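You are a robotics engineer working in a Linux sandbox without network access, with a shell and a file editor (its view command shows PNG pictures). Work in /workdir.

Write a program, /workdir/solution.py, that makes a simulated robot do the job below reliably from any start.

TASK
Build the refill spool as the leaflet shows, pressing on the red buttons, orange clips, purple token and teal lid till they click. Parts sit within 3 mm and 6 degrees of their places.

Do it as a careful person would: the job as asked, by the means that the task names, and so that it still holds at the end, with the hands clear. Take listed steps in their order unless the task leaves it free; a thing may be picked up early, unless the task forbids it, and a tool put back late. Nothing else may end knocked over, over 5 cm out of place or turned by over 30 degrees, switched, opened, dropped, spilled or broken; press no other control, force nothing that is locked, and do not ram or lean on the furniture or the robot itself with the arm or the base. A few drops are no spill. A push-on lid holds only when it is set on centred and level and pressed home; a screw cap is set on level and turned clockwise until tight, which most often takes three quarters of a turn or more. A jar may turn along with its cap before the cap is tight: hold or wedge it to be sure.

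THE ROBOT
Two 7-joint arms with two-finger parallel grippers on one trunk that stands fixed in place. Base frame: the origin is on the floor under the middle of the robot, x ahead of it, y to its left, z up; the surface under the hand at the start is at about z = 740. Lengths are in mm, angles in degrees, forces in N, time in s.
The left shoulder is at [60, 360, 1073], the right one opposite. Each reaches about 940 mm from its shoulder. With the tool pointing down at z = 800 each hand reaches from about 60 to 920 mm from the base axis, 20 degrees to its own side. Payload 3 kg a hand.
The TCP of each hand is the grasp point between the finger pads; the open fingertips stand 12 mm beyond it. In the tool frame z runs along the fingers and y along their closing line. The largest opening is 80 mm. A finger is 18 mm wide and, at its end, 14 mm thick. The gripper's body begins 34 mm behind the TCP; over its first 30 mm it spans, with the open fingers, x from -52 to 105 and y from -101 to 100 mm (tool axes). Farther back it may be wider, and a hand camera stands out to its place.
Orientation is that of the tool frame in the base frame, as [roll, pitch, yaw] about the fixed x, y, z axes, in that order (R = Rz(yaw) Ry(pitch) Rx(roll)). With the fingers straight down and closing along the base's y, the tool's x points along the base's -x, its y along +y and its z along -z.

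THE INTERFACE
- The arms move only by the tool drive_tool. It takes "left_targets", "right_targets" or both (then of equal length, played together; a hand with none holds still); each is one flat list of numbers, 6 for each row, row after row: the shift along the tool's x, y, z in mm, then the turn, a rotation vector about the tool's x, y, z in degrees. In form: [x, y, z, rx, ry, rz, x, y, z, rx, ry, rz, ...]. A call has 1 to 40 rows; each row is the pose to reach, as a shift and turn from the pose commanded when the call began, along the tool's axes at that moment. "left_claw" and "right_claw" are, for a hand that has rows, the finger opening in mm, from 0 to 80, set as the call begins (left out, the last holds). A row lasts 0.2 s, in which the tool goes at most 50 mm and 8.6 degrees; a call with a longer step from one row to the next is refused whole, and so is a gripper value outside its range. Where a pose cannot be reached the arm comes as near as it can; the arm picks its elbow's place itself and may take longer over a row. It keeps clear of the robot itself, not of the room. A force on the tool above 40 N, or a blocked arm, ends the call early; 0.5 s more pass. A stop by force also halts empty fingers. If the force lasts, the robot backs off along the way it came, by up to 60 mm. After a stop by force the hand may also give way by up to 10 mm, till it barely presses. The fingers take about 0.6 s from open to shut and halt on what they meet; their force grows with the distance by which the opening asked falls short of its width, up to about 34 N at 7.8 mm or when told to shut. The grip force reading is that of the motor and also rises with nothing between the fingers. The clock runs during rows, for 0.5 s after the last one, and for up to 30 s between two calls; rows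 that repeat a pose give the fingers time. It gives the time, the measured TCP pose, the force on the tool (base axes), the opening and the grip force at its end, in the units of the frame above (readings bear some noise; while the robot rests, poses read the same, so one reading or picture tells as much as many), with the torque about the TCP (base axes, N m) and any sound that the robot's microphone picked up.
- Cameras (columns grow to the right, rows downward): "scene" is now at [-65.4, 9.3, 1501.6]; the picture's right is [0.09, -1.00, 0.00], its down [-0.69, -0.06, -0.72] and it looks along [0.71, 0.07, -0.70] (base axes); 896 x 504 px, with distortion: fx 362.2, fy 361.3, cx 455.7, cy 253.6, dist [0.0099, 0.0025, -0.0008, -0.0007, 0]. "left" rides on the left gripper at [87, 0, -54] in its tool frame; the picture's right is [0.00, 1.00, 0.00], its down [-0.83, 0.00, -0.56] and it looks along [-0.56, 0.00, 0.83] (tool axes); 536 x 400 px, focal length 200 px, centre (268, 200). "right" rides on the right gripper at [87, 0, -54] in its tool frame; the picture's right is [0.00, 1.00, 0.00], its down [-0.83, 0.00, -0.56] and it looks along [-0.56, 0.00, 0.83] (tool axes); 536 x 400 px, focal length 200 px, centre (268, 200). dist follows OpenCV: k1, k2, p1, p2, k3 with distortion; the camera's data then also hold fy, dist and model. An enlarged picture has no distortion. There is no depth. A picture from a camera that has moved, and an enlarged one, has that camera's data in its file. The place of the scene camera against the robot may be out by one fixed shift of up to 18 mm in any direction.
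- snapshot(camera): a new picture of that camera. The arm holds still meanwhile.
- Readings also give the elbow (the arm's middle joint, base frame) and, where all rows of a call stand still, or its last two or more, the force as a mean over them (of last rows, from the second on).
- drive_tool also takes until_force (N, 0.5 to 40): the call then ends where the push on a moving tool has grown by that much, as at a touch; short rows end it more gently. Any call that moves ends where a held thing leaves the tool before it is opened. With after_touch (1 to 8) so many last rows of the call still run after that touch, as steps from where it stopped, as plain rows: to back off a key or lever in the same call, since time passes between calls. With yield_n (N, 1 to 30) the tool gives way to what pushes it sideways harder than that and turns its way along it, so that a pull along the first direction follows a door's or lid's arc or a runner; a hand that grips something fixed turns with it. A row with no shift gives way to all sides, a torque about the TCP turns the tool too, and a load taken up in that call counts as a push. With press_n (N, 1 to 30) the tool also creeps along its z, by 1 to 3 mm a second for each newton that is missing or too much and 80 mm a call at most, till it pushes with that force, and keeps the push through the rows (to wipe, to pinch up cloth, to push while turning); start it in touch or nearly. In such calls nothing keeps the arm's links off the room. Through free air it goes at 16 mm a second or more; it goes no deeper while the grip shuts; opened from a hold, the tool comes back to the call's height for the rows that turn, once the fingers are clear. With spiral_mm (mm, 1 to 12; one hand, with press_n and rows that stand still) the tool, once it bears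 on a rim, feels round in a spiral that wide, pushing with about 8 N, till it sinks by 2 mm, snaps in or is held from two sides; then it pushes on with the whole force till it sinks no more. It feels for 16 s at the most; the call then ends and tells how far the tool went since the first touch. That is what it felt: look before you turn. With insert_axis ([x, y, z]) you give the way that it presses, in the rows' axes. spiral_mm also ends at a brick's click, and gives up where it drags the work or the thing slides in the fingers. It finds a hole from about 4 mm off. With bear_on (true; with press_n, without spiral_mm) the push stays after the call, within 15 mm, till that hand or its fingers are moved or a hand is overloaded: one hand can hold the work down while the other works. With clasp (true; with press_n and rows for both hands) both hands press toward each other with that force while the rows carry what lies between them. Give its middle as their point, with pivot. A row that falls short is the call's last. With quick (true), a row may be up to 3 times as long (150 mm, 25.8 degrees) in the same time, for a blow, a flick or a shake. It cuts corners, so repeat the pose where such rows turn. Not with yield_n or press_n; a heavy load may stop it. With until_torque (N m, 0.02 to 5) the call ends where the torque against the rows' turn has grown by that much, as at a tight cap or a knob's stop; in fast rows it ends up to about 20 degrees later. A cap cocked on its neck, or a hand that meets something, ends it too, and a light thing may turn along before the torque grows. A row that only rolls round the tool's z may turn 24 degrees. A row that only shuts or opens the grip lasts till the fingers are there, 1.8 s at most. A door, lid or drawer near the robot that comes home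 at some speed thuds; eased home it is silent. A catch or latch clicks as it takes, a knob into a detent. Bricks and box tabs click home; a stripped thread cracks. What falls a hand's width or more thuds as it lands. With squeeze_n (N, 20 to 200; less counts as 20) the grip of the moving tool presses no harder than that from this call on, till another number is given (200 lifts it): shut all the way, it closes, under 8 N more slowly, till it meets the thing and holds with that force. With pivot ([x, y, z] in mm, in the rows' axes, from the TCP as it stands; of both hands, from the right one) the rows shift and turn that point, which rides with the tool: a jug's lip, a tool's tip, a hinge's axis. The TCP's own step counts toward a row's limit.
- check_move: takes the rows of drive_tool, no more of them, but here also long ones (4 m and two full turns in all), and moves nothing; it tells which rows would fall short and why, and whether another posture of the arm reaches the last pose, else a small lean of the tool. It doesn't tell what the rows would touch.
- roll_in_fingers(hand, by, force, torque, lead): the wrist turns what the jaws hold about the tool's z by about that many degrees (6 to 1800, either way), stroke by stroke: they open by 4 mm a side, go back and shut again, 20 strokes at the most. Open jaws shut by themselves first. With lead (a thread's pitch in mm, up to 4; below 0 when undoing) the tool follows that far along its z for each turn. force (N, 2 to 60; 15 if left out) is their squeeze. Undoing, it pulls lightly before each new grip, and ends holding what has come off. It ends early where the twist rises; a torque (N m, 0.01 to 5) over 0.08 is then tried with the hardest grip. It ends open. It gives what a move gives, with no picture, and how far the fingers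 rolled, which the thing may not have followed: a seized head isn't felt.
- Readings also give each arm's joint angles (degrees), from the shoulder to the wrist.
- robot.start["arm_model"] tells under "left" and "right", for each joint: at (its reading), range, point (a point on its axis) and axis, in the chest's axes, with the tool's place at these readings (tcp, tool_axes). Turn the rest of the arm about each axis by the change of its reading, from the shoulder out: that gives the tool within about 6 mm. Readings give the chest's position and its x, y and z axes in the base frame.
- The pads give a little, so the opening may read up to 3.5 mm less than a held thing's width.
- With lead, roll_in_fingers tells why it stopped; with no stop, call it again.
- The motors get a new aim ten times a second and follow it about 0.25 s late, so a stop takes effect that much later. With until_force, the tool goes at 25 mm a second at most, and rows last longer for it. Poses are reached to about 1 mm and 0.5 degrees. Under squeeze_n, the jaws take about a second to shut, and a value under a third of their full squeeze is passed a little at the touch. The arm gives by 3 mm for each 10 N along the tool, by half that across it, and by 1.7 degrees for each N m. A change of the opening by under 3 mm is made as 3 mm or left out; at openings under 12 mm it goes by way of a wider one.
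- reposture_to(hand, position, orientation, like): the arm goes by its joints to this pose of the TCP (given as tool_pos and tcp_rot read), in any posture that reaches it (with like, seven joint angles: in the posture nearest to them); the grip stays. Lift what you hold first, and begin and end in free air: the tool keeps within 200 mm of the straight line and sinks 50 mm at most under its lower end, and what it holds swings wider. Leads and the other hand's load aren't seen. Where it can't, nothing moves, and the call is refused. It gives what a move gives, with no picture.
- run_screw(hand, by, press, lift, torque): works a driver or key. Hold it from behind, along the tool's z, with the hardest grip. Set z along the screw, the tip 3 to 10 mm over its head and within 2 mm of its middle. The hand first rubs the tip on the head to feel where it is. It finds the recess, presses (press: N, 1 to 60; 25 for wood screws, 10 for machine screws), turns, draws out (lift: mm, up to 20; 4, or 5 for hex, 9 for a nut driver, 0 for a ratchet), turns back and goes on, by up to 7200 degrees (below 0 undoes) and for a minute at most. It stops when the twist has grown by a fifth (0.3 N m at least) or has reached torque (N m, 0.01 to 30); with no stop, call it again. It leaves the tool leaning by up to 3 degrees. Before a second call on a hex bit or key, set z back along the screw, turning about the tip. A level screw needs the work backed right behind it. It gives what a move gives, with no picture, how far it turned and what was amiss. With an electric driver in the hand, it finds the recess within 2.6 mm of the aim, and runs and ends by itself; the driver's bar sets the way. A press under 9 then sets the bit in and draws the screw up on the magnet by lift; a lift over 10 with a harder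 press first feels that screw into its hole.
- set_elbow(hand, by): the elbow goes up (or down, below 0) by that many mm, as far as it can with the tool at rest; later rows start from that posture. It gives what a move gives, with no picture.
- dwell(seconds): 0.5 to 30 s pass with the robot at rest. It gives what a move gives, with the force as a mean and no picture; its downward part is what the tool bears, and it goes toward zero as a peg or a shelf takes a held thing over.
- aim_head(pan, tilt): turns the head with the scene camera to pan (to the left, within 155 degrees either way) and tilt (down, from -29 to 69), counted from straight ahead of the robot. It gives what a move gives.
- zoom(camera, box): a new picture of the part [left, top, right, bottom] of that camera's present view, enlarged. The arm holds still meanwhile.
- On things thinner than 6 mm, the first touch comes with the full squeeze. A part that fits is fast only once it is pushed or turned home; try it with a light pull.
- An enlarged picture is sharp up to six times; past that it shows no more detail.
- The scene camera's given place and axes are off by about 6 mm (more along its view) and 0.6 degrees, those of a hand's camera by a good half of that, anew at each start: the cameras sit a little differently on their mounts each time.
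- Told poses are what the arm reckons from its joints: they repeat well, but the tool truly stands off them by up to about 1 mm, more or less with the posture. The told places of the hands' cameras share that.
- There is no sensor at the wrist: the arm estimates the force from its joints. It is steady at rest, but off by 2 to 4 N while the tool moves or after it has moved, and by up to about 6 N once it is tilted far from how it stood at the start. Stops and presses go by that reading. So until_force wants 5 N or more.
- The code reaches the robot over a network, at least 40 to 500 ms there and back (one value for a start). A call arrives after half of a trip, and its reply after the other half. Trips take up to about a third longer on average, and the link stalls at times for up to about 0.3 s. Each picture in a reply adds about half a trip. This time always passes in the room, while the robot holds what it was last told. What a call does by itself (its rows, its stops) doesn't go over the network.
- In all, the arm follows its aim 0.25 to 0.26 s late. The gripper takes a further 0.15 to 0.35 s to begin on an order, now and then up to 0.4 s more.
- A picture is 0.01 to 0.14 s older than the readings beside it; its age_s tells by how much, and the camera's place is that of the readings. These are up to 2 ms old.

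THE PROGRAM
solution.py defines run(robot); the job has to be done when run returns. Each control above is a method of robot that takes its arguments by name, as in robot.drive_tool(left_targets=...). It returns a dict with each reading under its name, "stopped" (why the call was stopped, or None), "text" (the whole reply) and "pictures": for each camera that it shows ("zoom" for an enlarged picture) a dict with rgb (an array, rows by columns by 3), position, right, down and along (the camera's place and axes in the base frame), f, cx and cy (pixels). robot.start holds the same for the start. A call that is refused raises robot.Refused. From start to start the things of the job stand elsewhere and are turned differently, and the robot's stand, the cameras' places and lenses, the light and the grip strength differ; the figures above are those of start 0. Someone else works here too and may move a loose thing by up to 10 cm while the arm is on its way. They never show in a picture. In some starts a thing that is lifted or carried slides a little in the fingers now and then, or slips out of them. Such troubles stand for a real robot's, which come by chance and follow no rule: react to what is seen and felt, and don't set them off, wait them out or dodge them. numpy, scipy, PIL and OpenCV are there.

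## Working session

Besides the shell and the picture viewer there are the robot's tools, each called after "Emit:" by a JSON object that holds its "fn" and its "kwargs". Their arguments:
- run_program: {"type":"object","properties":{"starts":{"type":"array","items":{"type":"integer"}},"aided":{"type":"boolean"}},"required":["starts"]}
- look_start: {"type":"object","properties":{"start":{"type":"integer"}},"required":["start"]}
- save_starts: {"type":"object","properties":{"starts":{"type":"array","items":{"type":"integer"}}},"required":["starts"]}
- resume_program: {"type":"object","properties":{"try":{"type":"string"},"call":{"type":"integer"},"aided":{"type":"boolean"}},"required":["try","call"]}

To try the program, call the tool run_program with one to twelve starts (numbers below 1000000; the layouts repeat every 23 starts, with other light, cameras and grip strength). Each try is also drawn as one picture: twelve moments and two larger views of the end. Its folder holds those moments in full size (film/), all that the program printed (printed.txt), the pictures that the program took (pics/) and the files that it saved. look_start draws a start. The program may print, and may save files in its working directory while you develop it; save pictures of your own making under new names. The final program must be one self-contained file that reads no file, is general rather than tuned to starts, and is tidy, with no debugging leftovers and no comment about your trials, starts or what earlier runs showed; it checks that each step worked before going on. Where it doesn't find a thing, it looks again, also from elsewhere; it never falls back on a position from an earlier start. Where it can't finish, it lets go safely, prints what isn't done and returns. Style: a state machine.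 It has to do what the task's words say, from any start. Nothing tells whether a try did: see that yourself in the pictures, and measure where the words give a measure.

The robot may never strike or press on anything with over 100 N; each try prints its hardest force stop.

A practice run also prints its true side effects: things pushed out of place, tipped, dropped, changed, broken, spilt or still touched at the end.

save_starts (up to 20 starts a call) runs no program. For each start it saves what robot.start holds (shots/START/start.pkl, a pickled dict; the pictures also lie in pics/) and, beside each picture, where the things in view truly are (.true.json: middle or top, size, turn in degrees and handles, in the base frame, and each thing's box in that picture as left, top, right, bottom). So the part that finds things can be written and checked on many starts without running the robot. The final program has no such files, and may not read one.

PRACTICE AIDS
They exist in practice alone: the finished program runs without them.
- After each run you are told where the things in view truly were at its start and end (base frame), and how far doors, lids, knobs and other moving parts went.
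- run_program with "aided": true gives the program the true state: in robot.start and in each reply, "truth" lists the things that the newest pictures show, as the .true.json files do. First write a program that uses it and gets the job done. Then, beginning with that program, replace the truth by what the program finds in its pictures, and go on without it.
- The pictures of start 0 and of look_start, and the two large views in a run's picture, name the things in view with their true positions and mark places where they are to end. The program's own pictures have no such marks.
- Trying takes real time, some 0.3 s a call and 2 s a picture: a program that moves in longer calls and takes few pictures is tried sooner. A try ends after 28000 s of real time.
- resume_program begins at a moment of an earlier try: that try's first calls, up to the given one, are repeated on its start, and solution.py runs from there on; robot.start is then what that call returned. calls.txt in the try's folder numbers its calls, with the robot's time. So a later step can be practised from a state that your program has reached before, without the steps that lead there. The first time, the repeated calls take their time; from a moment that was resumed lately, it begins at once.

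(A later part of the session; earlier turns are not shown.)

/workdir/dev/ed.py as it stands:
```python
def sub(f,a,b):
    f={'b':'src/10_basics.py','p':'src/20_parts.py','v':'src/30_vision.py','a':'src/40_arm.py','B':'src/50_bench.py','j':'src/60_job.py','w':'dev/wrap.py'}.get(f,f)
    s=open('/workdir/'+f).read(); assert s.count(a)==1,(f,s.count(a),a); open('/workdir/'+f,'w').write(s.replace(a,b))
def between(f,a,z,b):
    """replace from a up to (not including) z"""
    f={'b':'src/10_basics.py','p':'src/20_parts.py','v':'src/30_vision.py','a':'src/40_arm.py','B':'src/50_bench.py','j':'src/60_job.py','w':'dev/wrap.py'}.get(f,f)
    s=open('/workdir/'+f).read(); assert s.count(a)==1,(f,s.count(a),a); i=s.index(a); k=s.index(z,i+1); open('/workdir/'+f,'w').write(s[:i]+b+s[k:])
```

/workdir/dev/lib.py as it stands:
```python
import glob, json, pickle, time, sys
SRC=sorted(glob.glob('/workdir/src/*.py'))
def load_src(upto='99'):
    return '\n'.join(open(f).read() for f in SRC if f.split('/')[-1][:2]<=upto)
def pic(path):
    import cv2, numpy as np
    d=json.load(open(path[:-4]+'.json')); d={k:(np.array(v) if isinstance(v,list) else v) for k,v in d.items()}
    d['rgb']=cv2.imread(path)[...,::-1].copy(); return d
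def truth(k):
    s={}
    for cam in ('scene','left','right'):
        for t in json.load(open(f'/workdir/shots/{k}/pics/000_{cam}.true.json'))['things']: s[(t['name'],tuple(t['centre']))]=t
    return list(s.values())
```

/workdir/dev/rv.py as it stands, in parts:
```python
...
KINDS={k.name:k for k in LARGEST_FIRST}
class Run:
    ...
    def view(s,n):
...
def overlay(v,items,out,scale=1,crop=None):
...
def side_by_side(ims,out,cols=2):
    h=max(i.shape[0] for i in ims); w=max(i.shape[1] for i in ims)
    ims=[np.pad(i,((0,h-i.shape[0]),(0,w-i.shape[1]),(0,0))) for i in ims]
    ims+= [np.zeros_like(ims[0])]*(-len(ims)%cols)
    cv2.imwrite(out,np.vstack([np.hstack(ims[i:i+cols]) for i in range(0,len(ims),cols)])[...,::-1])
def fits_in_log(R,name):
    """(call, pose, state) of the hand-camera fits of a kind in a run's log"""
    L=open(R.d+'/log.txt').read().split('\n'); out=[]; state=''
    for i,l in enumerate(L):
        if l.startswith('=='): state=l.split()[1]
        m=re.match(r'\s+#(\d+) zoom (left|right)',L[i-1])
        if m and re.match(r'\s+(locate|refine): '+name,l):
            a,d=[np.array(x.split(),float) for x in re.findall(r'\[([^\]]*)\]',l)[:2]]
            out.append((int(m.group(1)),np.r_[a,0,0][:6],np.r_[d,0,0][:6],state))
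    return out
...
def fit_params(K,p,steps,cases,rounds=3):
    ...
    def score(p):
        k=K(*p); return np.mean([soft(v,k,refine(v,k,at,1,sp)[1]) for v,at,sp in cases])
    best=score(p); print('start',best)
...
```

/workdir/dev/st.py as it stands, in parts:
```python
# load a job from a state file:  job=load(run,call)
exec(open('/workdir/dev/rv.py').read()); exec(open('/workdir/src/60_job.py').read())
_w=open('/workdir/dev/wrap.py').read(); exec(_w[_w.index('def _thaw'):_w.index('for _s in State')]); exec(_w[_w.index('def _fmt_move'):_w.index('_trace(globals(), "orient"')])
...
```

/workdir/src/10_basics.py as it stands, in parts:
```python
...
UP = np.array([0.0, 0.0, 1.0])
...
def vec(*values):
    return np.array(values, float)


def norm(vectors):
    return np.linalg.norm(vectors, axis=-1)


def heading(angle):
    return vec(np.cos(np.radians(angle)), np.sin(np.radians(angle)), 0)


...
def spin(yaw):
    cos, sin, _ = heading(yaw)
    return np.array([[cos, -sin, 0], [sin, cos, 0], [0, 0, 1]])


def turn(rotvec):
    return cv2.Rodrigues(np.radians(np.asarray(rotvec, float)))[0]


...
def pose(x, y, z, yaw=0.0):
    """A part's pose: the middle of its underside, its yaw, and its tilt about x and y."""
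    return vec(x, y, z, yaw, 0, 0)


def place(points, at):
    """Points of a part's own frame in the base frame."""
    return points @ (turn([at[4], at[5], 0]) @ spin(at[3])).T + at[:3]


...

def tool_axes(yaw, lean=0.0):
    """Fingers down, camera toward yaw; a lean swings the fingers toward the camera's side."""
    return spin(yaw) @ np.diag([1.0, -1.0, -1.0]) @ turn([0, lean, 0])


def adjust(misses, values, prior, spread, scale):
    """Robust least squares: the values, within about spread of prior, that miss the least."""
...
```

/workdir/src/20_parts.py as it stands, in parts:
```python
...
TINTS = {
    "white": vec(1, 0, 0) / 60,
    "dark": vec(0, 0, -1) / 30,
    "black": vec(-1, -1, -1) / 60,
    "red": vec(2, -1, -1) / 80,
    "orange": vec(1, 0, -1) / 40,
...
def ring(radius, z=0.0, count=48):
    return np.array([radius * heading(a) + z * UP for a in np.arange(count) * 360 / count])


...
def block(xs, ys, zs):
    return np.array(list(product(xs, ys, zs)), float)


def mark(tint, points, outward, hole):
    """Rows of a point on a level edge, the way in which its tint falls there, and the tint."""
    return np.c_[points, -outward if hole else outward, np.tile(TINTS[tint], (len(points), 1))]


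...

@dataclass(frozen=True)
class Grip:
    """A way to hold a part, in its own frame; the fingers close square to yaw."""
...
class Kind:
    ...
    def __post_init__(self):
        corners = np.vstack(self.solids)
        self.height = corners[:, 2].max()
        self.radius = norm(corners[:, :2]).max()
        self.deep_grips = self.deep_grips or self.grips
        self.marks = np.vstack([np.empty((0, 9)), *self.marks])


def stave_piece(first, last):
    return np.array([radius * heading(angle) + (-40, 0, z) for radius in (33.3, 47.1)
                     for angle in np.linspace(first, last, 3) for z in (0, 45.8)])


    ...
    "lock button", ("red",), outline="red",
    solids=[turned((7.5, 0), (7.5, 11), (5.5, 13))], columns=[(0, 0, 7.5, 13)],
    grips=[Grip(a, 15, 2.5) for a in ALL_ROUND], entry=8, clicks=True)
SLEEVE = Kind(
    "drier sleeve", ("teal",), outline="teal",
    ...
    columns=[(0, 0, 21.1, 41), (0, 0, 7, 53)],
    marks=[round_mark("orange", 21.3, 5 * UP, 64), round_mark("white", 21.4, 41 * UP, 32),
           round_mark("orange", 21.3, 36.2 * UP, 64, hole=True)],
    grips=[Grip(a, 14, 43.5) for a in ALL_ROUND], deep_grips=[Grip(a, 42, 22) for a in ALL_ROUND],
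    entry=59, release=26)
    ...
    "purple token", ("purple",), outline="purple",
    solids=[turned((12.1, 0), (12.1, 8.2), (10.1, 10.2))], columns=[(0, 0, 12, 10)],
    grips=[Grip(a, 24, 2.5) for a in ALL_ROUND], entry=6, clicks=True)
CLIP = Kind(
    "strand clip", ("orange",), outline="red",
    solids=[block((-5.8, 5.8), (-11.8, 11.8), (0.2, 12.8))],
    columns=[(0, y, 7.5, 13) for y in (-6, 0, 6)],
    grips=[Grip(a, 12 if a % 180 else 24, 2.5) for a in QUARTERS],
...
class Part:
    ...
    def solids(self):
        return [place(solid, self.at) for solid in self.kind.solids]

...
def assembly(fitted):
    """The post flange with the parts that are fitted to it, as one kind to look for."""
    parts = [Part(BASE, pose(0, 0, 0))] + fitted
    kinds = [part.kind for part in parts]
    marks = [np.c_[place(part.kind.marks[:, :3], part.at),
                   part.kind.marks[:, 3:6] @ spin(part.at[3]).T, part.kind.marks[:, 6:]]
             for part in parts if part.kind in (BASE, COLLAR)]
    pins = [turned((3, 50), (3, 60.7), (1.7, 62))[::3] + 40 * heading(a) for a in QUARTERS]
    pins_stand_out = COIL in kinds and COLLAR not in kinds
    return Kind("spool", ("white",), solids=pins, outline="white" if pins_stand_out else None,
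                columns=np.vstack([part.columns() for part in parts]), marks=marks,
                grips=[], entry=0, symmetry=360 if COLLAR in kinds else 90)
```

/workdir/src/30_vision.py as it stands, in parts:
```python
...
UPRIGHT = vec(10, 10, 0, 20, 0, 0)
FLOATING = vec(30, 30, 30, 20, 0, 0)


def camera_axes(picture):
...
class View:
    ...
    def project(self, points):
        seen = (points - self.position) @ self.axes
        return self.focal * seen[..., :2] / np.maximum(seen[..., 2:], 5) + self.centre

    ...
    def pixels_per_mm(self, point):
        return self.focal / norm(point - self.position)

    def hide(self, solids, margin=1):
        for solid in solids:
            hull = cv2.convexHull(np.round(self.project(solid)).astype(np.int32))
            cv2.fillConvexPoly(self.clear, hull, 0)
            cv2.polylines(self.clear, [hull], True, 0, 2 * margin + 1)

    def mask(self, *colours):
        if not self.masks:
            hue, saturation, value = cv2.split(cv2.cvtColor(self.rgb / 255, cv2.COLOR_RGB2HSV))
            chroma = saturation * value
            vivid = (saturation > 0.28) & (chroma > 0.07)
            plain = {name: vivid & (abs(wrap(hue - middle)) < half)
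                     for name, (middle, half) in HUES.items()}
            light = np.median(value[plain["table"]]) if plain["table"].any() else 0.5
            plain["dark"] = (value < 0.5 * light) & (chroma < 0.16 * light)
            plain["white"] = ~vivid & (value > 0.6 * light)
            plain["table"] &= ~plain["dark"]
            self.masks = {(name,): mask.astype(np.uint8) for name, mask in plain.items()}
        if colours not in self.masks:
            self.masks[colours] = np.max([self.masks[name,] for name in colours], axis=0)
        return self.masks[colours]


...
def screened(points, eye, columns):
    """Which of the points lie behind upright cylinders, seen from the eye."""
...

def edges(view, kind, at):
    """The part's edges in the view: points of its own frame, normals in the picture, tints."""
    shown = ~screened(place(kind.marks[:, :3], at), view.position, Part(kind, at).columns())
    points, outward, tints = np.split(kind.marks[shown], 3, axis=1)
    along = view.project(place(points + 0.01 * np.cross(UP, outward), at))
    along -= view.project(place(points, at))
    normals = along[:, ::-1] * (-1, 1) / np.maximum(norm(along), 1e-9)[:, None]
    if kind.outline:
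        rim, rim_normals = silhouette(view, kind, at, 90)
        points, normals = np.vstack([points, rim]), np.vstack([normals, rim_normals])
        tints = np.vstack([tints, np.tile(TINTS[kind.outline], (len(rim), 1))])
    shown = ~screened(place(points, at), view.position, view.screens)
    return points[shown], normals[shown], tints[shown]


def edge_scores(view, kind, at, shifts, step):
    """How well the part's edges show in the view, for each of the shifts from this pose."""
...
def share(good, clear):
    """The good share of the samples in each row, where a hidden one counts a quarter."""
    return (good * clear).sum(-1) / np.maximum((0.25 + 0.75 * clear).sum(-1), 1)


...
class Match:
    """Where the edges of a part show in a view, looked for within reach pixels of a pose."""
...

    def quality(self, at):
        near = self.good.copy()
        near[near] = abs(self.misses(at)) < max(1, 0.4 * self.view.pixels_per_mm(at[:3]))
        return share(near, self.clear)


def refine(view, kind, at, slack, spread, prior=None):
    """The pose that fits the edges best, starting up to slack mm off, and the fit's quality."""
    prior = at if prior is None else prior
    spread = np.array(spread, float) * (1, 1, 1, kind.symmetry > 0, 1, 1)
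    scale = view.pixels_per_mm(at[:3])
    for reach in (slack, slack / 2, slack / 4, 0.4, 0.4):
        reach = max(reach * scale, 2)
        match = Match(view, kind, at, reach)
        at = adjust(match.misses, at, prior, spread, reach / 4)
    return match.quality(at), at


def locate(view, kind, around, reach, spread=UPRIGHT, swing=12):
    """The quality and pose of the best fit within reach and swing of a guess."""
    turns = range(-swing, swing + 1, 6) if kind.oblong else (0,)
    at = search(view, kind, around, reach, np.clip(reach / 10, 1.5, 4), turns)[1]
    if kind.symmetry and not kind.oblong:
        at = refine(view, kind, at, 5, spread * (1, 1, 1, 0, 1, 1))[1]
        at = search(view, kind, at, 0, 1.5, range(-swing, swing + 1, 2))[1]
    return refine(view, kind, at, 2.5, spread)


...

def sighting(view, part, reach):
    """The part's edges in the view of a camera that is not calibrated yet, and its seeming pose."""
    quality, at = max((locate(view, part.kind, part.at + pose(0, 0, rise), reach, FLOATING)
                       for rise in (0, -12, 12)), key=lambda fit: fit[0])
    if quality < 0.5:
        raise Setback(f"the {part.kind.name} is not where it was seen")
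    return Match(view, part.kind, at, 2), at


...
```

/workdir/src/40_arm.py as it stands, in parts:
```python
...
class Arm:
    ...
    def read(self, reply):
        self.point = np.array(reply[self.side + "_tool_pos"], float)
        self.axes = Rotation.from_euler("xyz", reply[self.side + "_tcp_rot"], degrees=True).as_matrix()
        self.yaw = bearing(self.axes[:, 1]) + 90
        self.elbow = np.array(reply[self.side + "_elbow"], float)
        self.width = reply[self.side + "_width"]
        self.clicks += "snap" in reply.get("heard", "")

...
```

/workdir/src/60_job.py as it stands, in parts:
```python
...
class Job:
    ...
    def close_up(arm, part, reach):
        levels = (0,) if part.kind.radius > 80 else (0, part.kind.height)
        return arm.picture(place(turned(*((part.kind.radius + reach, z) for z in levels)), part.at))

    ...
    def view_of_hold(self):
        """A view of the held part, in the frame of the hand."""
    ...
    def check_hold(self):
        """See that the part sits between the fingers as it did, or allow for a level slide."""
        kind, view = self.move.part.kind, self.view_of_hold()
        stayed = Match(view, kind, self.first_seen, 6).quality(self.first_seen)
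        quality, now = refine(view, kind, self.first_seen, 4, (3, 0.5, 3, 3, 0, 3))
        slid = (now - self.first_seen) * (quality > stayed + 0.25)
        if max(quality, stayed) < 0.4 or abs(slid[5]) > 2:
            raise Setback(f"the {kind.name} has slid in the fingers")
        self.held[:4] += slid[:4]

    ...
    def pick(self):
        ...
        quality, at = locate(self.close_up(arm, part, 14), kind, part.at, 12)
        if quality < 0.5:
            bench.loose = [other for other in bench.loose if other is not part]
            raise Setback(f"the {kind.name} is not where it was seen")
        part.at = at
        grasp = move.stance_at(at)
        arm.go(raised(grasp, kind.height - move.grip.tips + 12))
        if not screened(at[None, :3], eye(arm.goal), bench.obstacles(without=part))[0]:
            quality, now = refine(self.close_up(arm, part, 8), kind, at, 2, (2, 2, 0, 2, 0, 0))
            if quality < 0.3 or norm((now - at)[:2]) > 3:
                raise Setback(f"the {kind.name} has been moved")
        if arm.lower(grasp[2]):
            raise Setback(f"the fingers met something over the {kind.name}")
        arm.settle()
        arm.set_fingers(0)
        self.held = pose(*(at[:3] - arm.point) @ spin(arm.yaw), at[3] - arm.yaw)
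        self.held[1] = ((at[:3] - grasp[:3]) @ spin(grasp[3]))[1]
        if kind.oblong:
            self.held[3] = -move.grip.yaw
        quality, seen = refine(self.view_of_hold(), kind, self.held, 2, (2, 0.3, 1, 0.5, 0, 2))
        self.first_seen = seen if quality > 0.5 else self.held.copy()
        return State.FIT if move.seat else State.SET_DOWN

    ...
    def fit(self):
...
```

View /tmp/o.png

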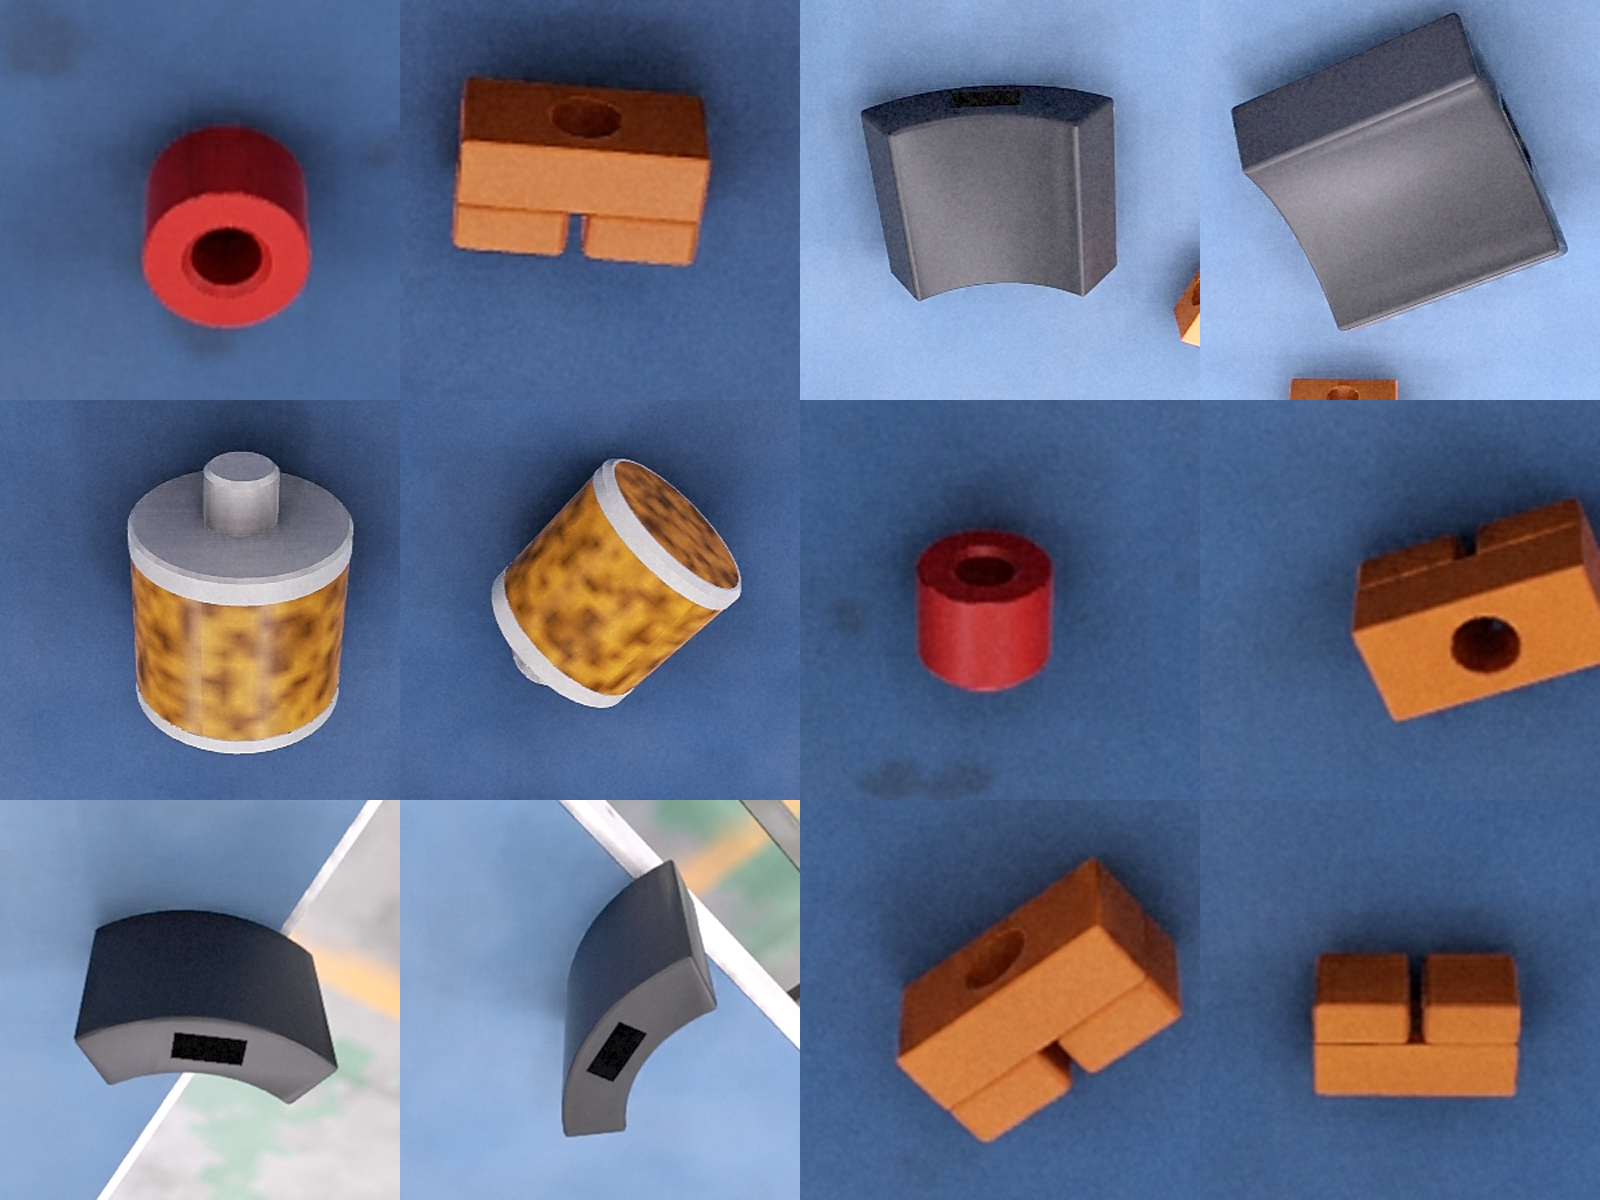

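```bash
cd /workdir; cp -r src /tmp/src_020; python3 - <<'E'
exec(open('dev/ed.py').read())
# ---- basics
between('b','def place(points, at):','def tool_axes','''def attitude(at):
    return turn([at[4], at[5], 0]) @ spin(at[3])


def place(points, at):
    """Points of a part's own frame in the base frame."""
    return points @ attitude(at).T + at[:3]


def compose(at, relative):
    """A pose in the frame of an upright one, in the base frame."""
    tilt = spin(at[3])[:2, :2] @ relative[4:]
    return vec(*(at[:3] + spin(at[3]) @ relative[:3]), at[3] + relative[3], *tilt)


def relative_to(at, other):
    return compose(pose(0, 0, 0, -at[3]), other - pose(*at[:3]))


''')
# ---- parts
between('p','def mark(tint','@dataclass(frozen=True)','''def mark(tint, points, outward, facing=UP):
    """Rows of a point on an edge, the way that its tint falls, its face's normal, and the tint."""
    return np.hstack(np.broadcast_arrays(points, outward, facing, TINTS[tint]))


def round_mark(tint, radius, centre, count, hole=False, facing=UP):
    outward = ring(1, 0, count)
    return mark(tint, centre + radius * outward, -outward if hole else outward, facing)


def box_mark(tint, length, width, centre, yaw=0.0, hole=False):
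    outward = np.repeat(ring(1, 0, 4), 6, axis=0)
    along = np.cross(UP, outward) * np.tile(np.linspace(-0.75, 0.75, 6), 4)[:, None]
    points = (outward + along) * (length / 2, width / 2, 0)
    return mark(tint, points @ spin(yaw).T + centre, outward @ spin(yaw + 180 * hole).T)


''')
sub('p',"np.empty((0, 9))","np.empty((0, 12))")
sub('p',"""        corners = np.vstack(self.solids)
        self.height = corners[:, 2].max()
        self.radius = norm(corners[:, :2]).max()
""","""        self.corners = np.vstack(self.solids)
        self.middle = (self.corners.min(0) + self.corners.max(0)) / 2
        self.height = self.corners[:, 2].max()
        self.radius = norm(self.corners[:, :2]).max()
""")
sub('p',"""columns=[(0, 0, 7.5, 13)],
""","""columns=[(0, 0, 7.5, 13)],
    marks=[pin_hole("red")],
""")
sub('p',"""columns=[(0, 0, 12, 10)],
""","""columns=[(0, 0, 12, 10)],
    marks=[pin_hole("purple")],
""")
sub('p',"def stave_piece(",'''def pin_hole(tint):
    return round_mark(tint, 3.3, 0.3 * UP, 24, hole=True, facing=-UP)


def stave_piece(''')
between('p','    marks=[round_mark("orange", 21.3, 5','    grips=[Grip(a, 14, 43.5)','''    marks=[mark("orange", ring(21.3, z, 64), way * UP, ring(1, 0, 64)) for z, way in ((5, -1), (36.2, 1))]
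    + [round_mark("white", 21.4, 41 * UP, 32)],
''')
sub('p',"""    solids=[block((-5.8, 5.8), (-11.8, 11.8), (0.2, 12.8))],
""","""    solids=[block((-5.8, 5.8), (-11.8, 11.8), (0.2, 7))] + [
        block((-5.8, 5.8), (side, 11.8 * side), (6, 12.8)) for side in (-1, 1)],
    marks=[pin_hole("red")] + [
        mark("red", block(np.linspace(-5, 5, 12), [side], [12.8]), vec(0, -side, 0)) for side in (-1, 1)],
""")
sub('p',"part.kind.marks[:, 3:6] @ spin(part.at[3]).T, part.kind.marks[:, 6:]]","part.kind.marks[:, 3:6] @ spin(part.at[3]).T, part.kind.marks[:, 6:]]")
# ---- vision
between('v','def edges(view','    if kind.outline:','''def edges(view, kind, at):
    """The part's edges in the view: points of its own frame, normals in the picture, tints."""
    own_eye = (view.position - at[:3]) @ attitude(at)
    points, _, facing, _ = np.split(kind.marks, 4, axis=1)
    shown = ((own_eye - points) * facing).sum(1) > 0.1 * norm(own_eye - points)
    on_top = shown & (facing[:, 2] > 0)
    shown[on_top] = ~screened(points[on_top], own_eye, np.array(kind.columns, float))
    points, outward, facing, tints = np.split(kind.marks[shown], 4, axis=1)
    along = view.project(place(points + 0.01 * np.cross(facing, outward), at))
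    along -= view.project(place(points, at))
    normals = along[:, ::-1] * (-1, 1) / np.maximum(norm(along), 1e-9)[:, None]
''')
between('v','def refine(view','def locate(','''def refine(views, kind, at, slack, spread):
    """The quality and pose of the best fit to the edges, starting up to slack mm off."""
    prior = at
    spread = np.array(spread, float) * (1, 1, 1, kind.symmetry > 0, 1, 1)
    scale = views[0].pixels_per_mm(at[:3])
    for reach in (slack, slack / 2, slack / 4, 0.4, 0.4):
        reach = max(reach * scale, 2)
        matches = [Match(view, kind, at, reach) for view in views]
        at = adjust(lambda at: np.concatenate([match.misses(at) for match in matches]),
                    at, prior, spread, reach / 4)
    return np.mean([match.quality(at) for match in matches]), at


''')
import re
for f in ('src/30_vision.py','src/50_bench.py','src/60_job.py'):
    s=open(f).read()
    s=s.replace('refine(view, ','refine([view], ').replace('refine(self.close_up(arm, part, 8),','refine([self.close_up(arm, part, 8)],').replace('refine(self.view_of_hold(),','refine([self.view_of_hold()],')
    open(f,'w').write(s)
sub('v','def sighting(','''def patches(view, kind, known, near):
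    """The middles of large enough patches of a kind's colour that the known parts don't explain."""
    explained = np.zeros_like(view.clear)
    for part in known:
        for solid in part.solids():
            view.paint(explained, solid, int(kind.colours[0] in part.kind.colours), 2)
    scale = view.pixels_per_mm(near)
    rest = cv2.morphologyEx(view.mask(kind.colours[0]) & view.clear & ~explained, cv2.MORPH_OPEN,
                            np.ones((int(2 * scale) + 1,) * 2))
    _, _, stats, middles = cv2.connectedComponentsWithStats(rest)
    return middles[1:][stats[1:, cv2.CC_STAT_AREA] > 0.2 * kind.radius * kind.height * scale ** 2]


def triangulate(views, pixels, near):
    """The point that is seen at these pixels; with too few of them it stays close to near."""
    def misses(point):
        return np.concatenate([view.project(point) - pixel for view, pixel in zip(views, pixels)])

    return adjust(misses, near, near, (30, 30, 30), 30) if views else near


def resting_poses(views, kind, middle):
    """Fits of a part with about that middle, in the likeliest ways that it can lie or lean."""
    step = max(kind.radius, kind.height / 2) / 4
    shifts = step * block(*[(-1, 0, 1)] * 3)
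    rough = []
    for tilt in (0, 15, 35, 60, 90, 135, 180):
        for way in range(0, 360, 30) if tilt % 180 else [0]:
            turns = range(0, kind.symmetry, 90 if 40 < tilt < 180 else 30) if kind.oblong else [0]
            for yaw in turns:
                at = vec(0, 0, 0, way + yaw, *(tilt * heading(way))[:2])
                at[:3] = middle - place(kind.middle, at)
                scores = sum(edge_scores(view, kind, at, shifts, step) for view in views)
                rough.append((scores.max(), at + pose(*shifts[scores.argmax()])))
    rough.sort(key=lambda fit: -fit[0])
    return [refine(views, kind, at, 1.5 * step, TUMBLED) for _, at in rough[:24]]


def sighting(''')
sub('v',"FLOATING = vec(30, 30, 30, 20, 0, 0)\n","FLOATING = vec(30, 30, 30, 20, 0, 0)\nTUMBLED = vec(30, 30, 30, 20, 20, 20)\n")
between('v','    def hide(self','    def mask(','''    def paint(self, image, solid, value, margin):
        hull = cv2.convexHull(np.round(self.project(solid)).astype(np.int32))
        cv2.fillConvexPoly(image, hull, value)
        cv2.polylines(image, [hull], True, value, 2 * margin + 1)

    def hide(self, solids, margin=1):
        for solid in solids:
            self.paint(self.clear, solid, 0, margin)

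''')
s=open('dev/rv.py').read().replace('refine(v,k,at','refine([v],k,at'); open('dev/rv.py','w').write(s)
E
cat > dev/t_stray.py <<'E'
exec(open('/workdir/dev/rv.py').read())
ims=[]
for run in sys.argv[1:]:
    R=Run(run); L=open(R.d+'/log.txt').read()
    for blk in L.split('TRUTH ')[1:]:
        t=eval(blk[blk.index('{'):blk.index('\n')]); vs=re.findall(r'VIEW (\d+) (.*)',blk)
        if len(vs)<3 or t['centre'][2]<700: continue
        kind=KINDS[vs[0][1]]; views=[R.view(int(n)) for n,_ in vs]; c=np.array(t['centre'])+(5,-4,3)
        t0=time.time(); seen=[]
        for v in views:
            p=patches(v,kind,[],c)
            if len(p): seen.append((v,p[norm(p-v.project(c)).argmin()]))
        mid=triangulate(*zip(*seen),c)
        fits=sorted(resting_poses(views,kind,mid),key=lambda f:-f[0]); q,at=fits[0]
        ax=attitude(at)[:,2]; other=[f[0] for f in fits if attitude(f[1])[:,2]@ax<0.7]
        print(kind.name[-8:],t['tilt'],'mid err',mid-t['centre'],'| q%.2f other %.2f'%(q,max(other,default=0)),'tilt %.0f'%np.degrees(np.arccos(ax[2])),'err',place(kind.middle,at)-t['centre'],'%.1fs'%(time.time()-t0))
        im=overlay(views[0],[(kind,at)],None); h=int(kind.radius*1.6*views[0].pixels_per_mm(mid))+5; u,w=views[0].project(mid).astype(int)
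        ims.append(cv2.resize(im[max(w-h,0):w+h,max(u-h,0):u+h],(300,300)))
side_by_side(ims,'/tmp/o.png',6)
E
python3 dev/t_stray.py 022_start46 022_start47 022_start49
```

```text
k button 180 mid err [ 0.27 -1.63  2.2 ] | q0.99 other 0.97 tilt 0 err [-0.08 -1.53  2.86] 0.7s
and clip 90 mid err [-0.85  0.4   2.06] | q0.91 other 0.75 tilt 90 err [-0.79  0.54  0.71] 1.4s
ub stave 90 mid err [ 0.37  0.95 -3.13] | q0.71 other 0.62 tilt 92 err [-0.31  0.78  1.05] 3.7s
k button 0 mid err [ 0.5  -1.8   0.39] | q1.00 other 0.58 tilt 0 err [ 0.3  -1.76  0.89] 0.7s
nted lid 0 mid err [ 0.24 -1.06  0.95] | q0.96 other 0.88 tilt 179 err [ 0.29 -0.88  2.24] 0.8s
and clip 90 mid err [-0.7  -1.49  1.15] | q0.95 other 0.77 tilt 91 err [-0.8  -0.84  0.7 ] 1.5s
artridge 90 mid err [-2.21  8.03 12.16] | q0.78 other 0.70 tilt 90 err [ 1.54 12.35  1.11] 0.6s
r sleeve 0 mid err [ 0.17  0.94 14.28] | q0.89 other 0.41 tilt 0 err [0.11 0.99 0.89] 0.8s
k button 0 mid err [-0.05 -1.32  0.65] | q1.00 other 0.57 tilt 0 err [-0.42 -1.29  0.87] 0.6s
k button 0 mid err [-0.82 -0.48  0.34] | q1.00 other 0.57 tilt 0 err [-0.92 -0.35  0.56] 0.7s
k button 90 mid err [0.76 0.96 0.28] | q0.94 other 0.79 tilt 90 err [ 0.85  0.73 -0.2 ] 0.7s
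and clip 180 mid err [1.07 0.73 1.24] | q0.98 other 0.79 tilt 180 err [0.6  1.   0.92] 1.6s
ub stave 0 mid err [ 1.75  0.52 -0.12] | q0.93 other 0.92 tilt 180 err [-0.29 -0.45  0.73] 3.3s
k button 180 mid err [0.74 1.08 2.18] | q1.00 other 0.99 tilt 0 err [0.55 1.23 2.73] 0.7s
and clip 90 mid err [1.75 0.16 0.76] | q0.89 other 0.77 tilt 89 err [ 1.42  0.68 -0.02] 1.5s
artridge 0 mid err [ -1.17  -1.67 -29.91] | q0.98 other 0.97 tilt 0 err [-0.01 -0.47  1.4 ] 0.6s
```

```bash
cd /workdir; python3 - <<'E'
exec(open('dev/ed.py').read())
between('v','    def quality(self, at):','def refine(','''    def hits(self, at):
        near = self.good.copy()
        near[near] = abs(self.misses(at)) < max(1, 0.4 * self.view.pixels_per_mm(at[:3]))
        return near

    def quality(self, at):
        return share(self.hits(at), self.clear)


''')
sub('v','def sighting(','''def evidence(views, kind, at):
    """The points of a part's edges that show where a pose has them, less half of those that don't."""
    matches = [Match(view, kind, at, 2) for view in views]
    return sum(1.5 * match.hits(at).sum() - 0.5 * match.clear.sum() for match in matches)


def sighting(''')
sub('p','''+ [round_mark("white", 21.4, 41 * UP, 32)],''','''+ [round_mark("white", 21.4, 41 * UP, 32), round_mark("orange", 20, 0 * UP, 48, facing=-UP)],''')
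s=open('dev/t_stray.py').read().replace("key=lambda f:-f[0]); q,at=fits[0]","key=lambda f:-evidence(views,kind,f[1])); q,at=fits[0]").replace("other=[f[0] for","other=[evidence(views,kind,f[1])/evidence(views,kind,at) for")
open('dev/t_stray.py','w').write(s)
E
python3 dev/t_stray.py 022_start46 022_start47 022_start49
```

```text
k button 180 mid err [ 0.27 -1.63  2.2 ] | q0.97 other 0.80 tilt 180 err [-0.02 -1.53  0.77] 0.8s
and clip 90 mid err [-0.85  0.4   2.06] | q0.91 other 0.73 tilt 90 err [-0.79  0.54  0.71] 1.8s
ub stave 90 mid err [ 0.37  0.95 -3.13] | q0.62 other 0.91 tilt 90 err [0.09 0.89 0.35] 3.7s
k button 0 mid err [ 0.5  -1.8   0.39] | q1.00 other 0.37 tilt 0 err [ 0.3  -1.76  0.89] 0.7s
nted lid 0 mid err [ 0.24 -1.06  0.95] | q0.88 other 0.81 tilt 1 err [ 0.28 -0.89  3.21] 1.0s
and clip 90 mid err [-0.7  -1.49  1.15] | q0.95 other 0.73 tilt 91 err [-0.8  -0.84  0.69] 1.8s
artridge 90 mid err [-2.21  8.03 12.16] | q0.67 other 0.48 tilt 89 err [0.09 0.52 0.99] 0.7s
r sleeve 0 mid err [ 0.17  0.94 14.28] | q0.89 other 0.12 tilt 0 err [0.11 0.99 0.89] 1.0s
k button 0 mid err [-0.05 -1.32  0.65] | q1.00 other 0.35 tilt 0 err [-0.42 -1.29  0.87] 0.7s
k button 0 mid err [-0.82 -0.48  0.34] | q1.00 other 0.36 tilt 0 err [-0.92 -0.35  0.56] 0.7s
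k button 90 mid err [0.76 0.96 0.28] | q0.94 other 0.69 tilt 90 err [ 0.85  0.73 -0.2 ] 1.0s
and clip 180 mid err [1.07 0.73 1.24] | q0.98 other 0.69 tilt 180 err [0.6  1.   0.92] 1.7s
ub stave 0 mid err [ 1.75  0.52 -0.12] | q0.92 other 0.80 tilt 0 err [-0.22 -0.57  0.74] 3.7s
k button 180 mid err [0.74 1.08 2.18] | q0.99 other 0.80 tilt 180 err [0.56 1.24 0.68] 0.9s
and clip 90 mid err [1.75 0.16 0.76] | q0.89 other 0.78 tilt 89 err [ 1.42  0.68 -0.02] 1.7s
artridge 0 mid err [ -1.17  -1.67 -29.91] | q0.98 other 0.15 tilt 0 err [-0.01 -0.47  1.4 ] 0.7s
```

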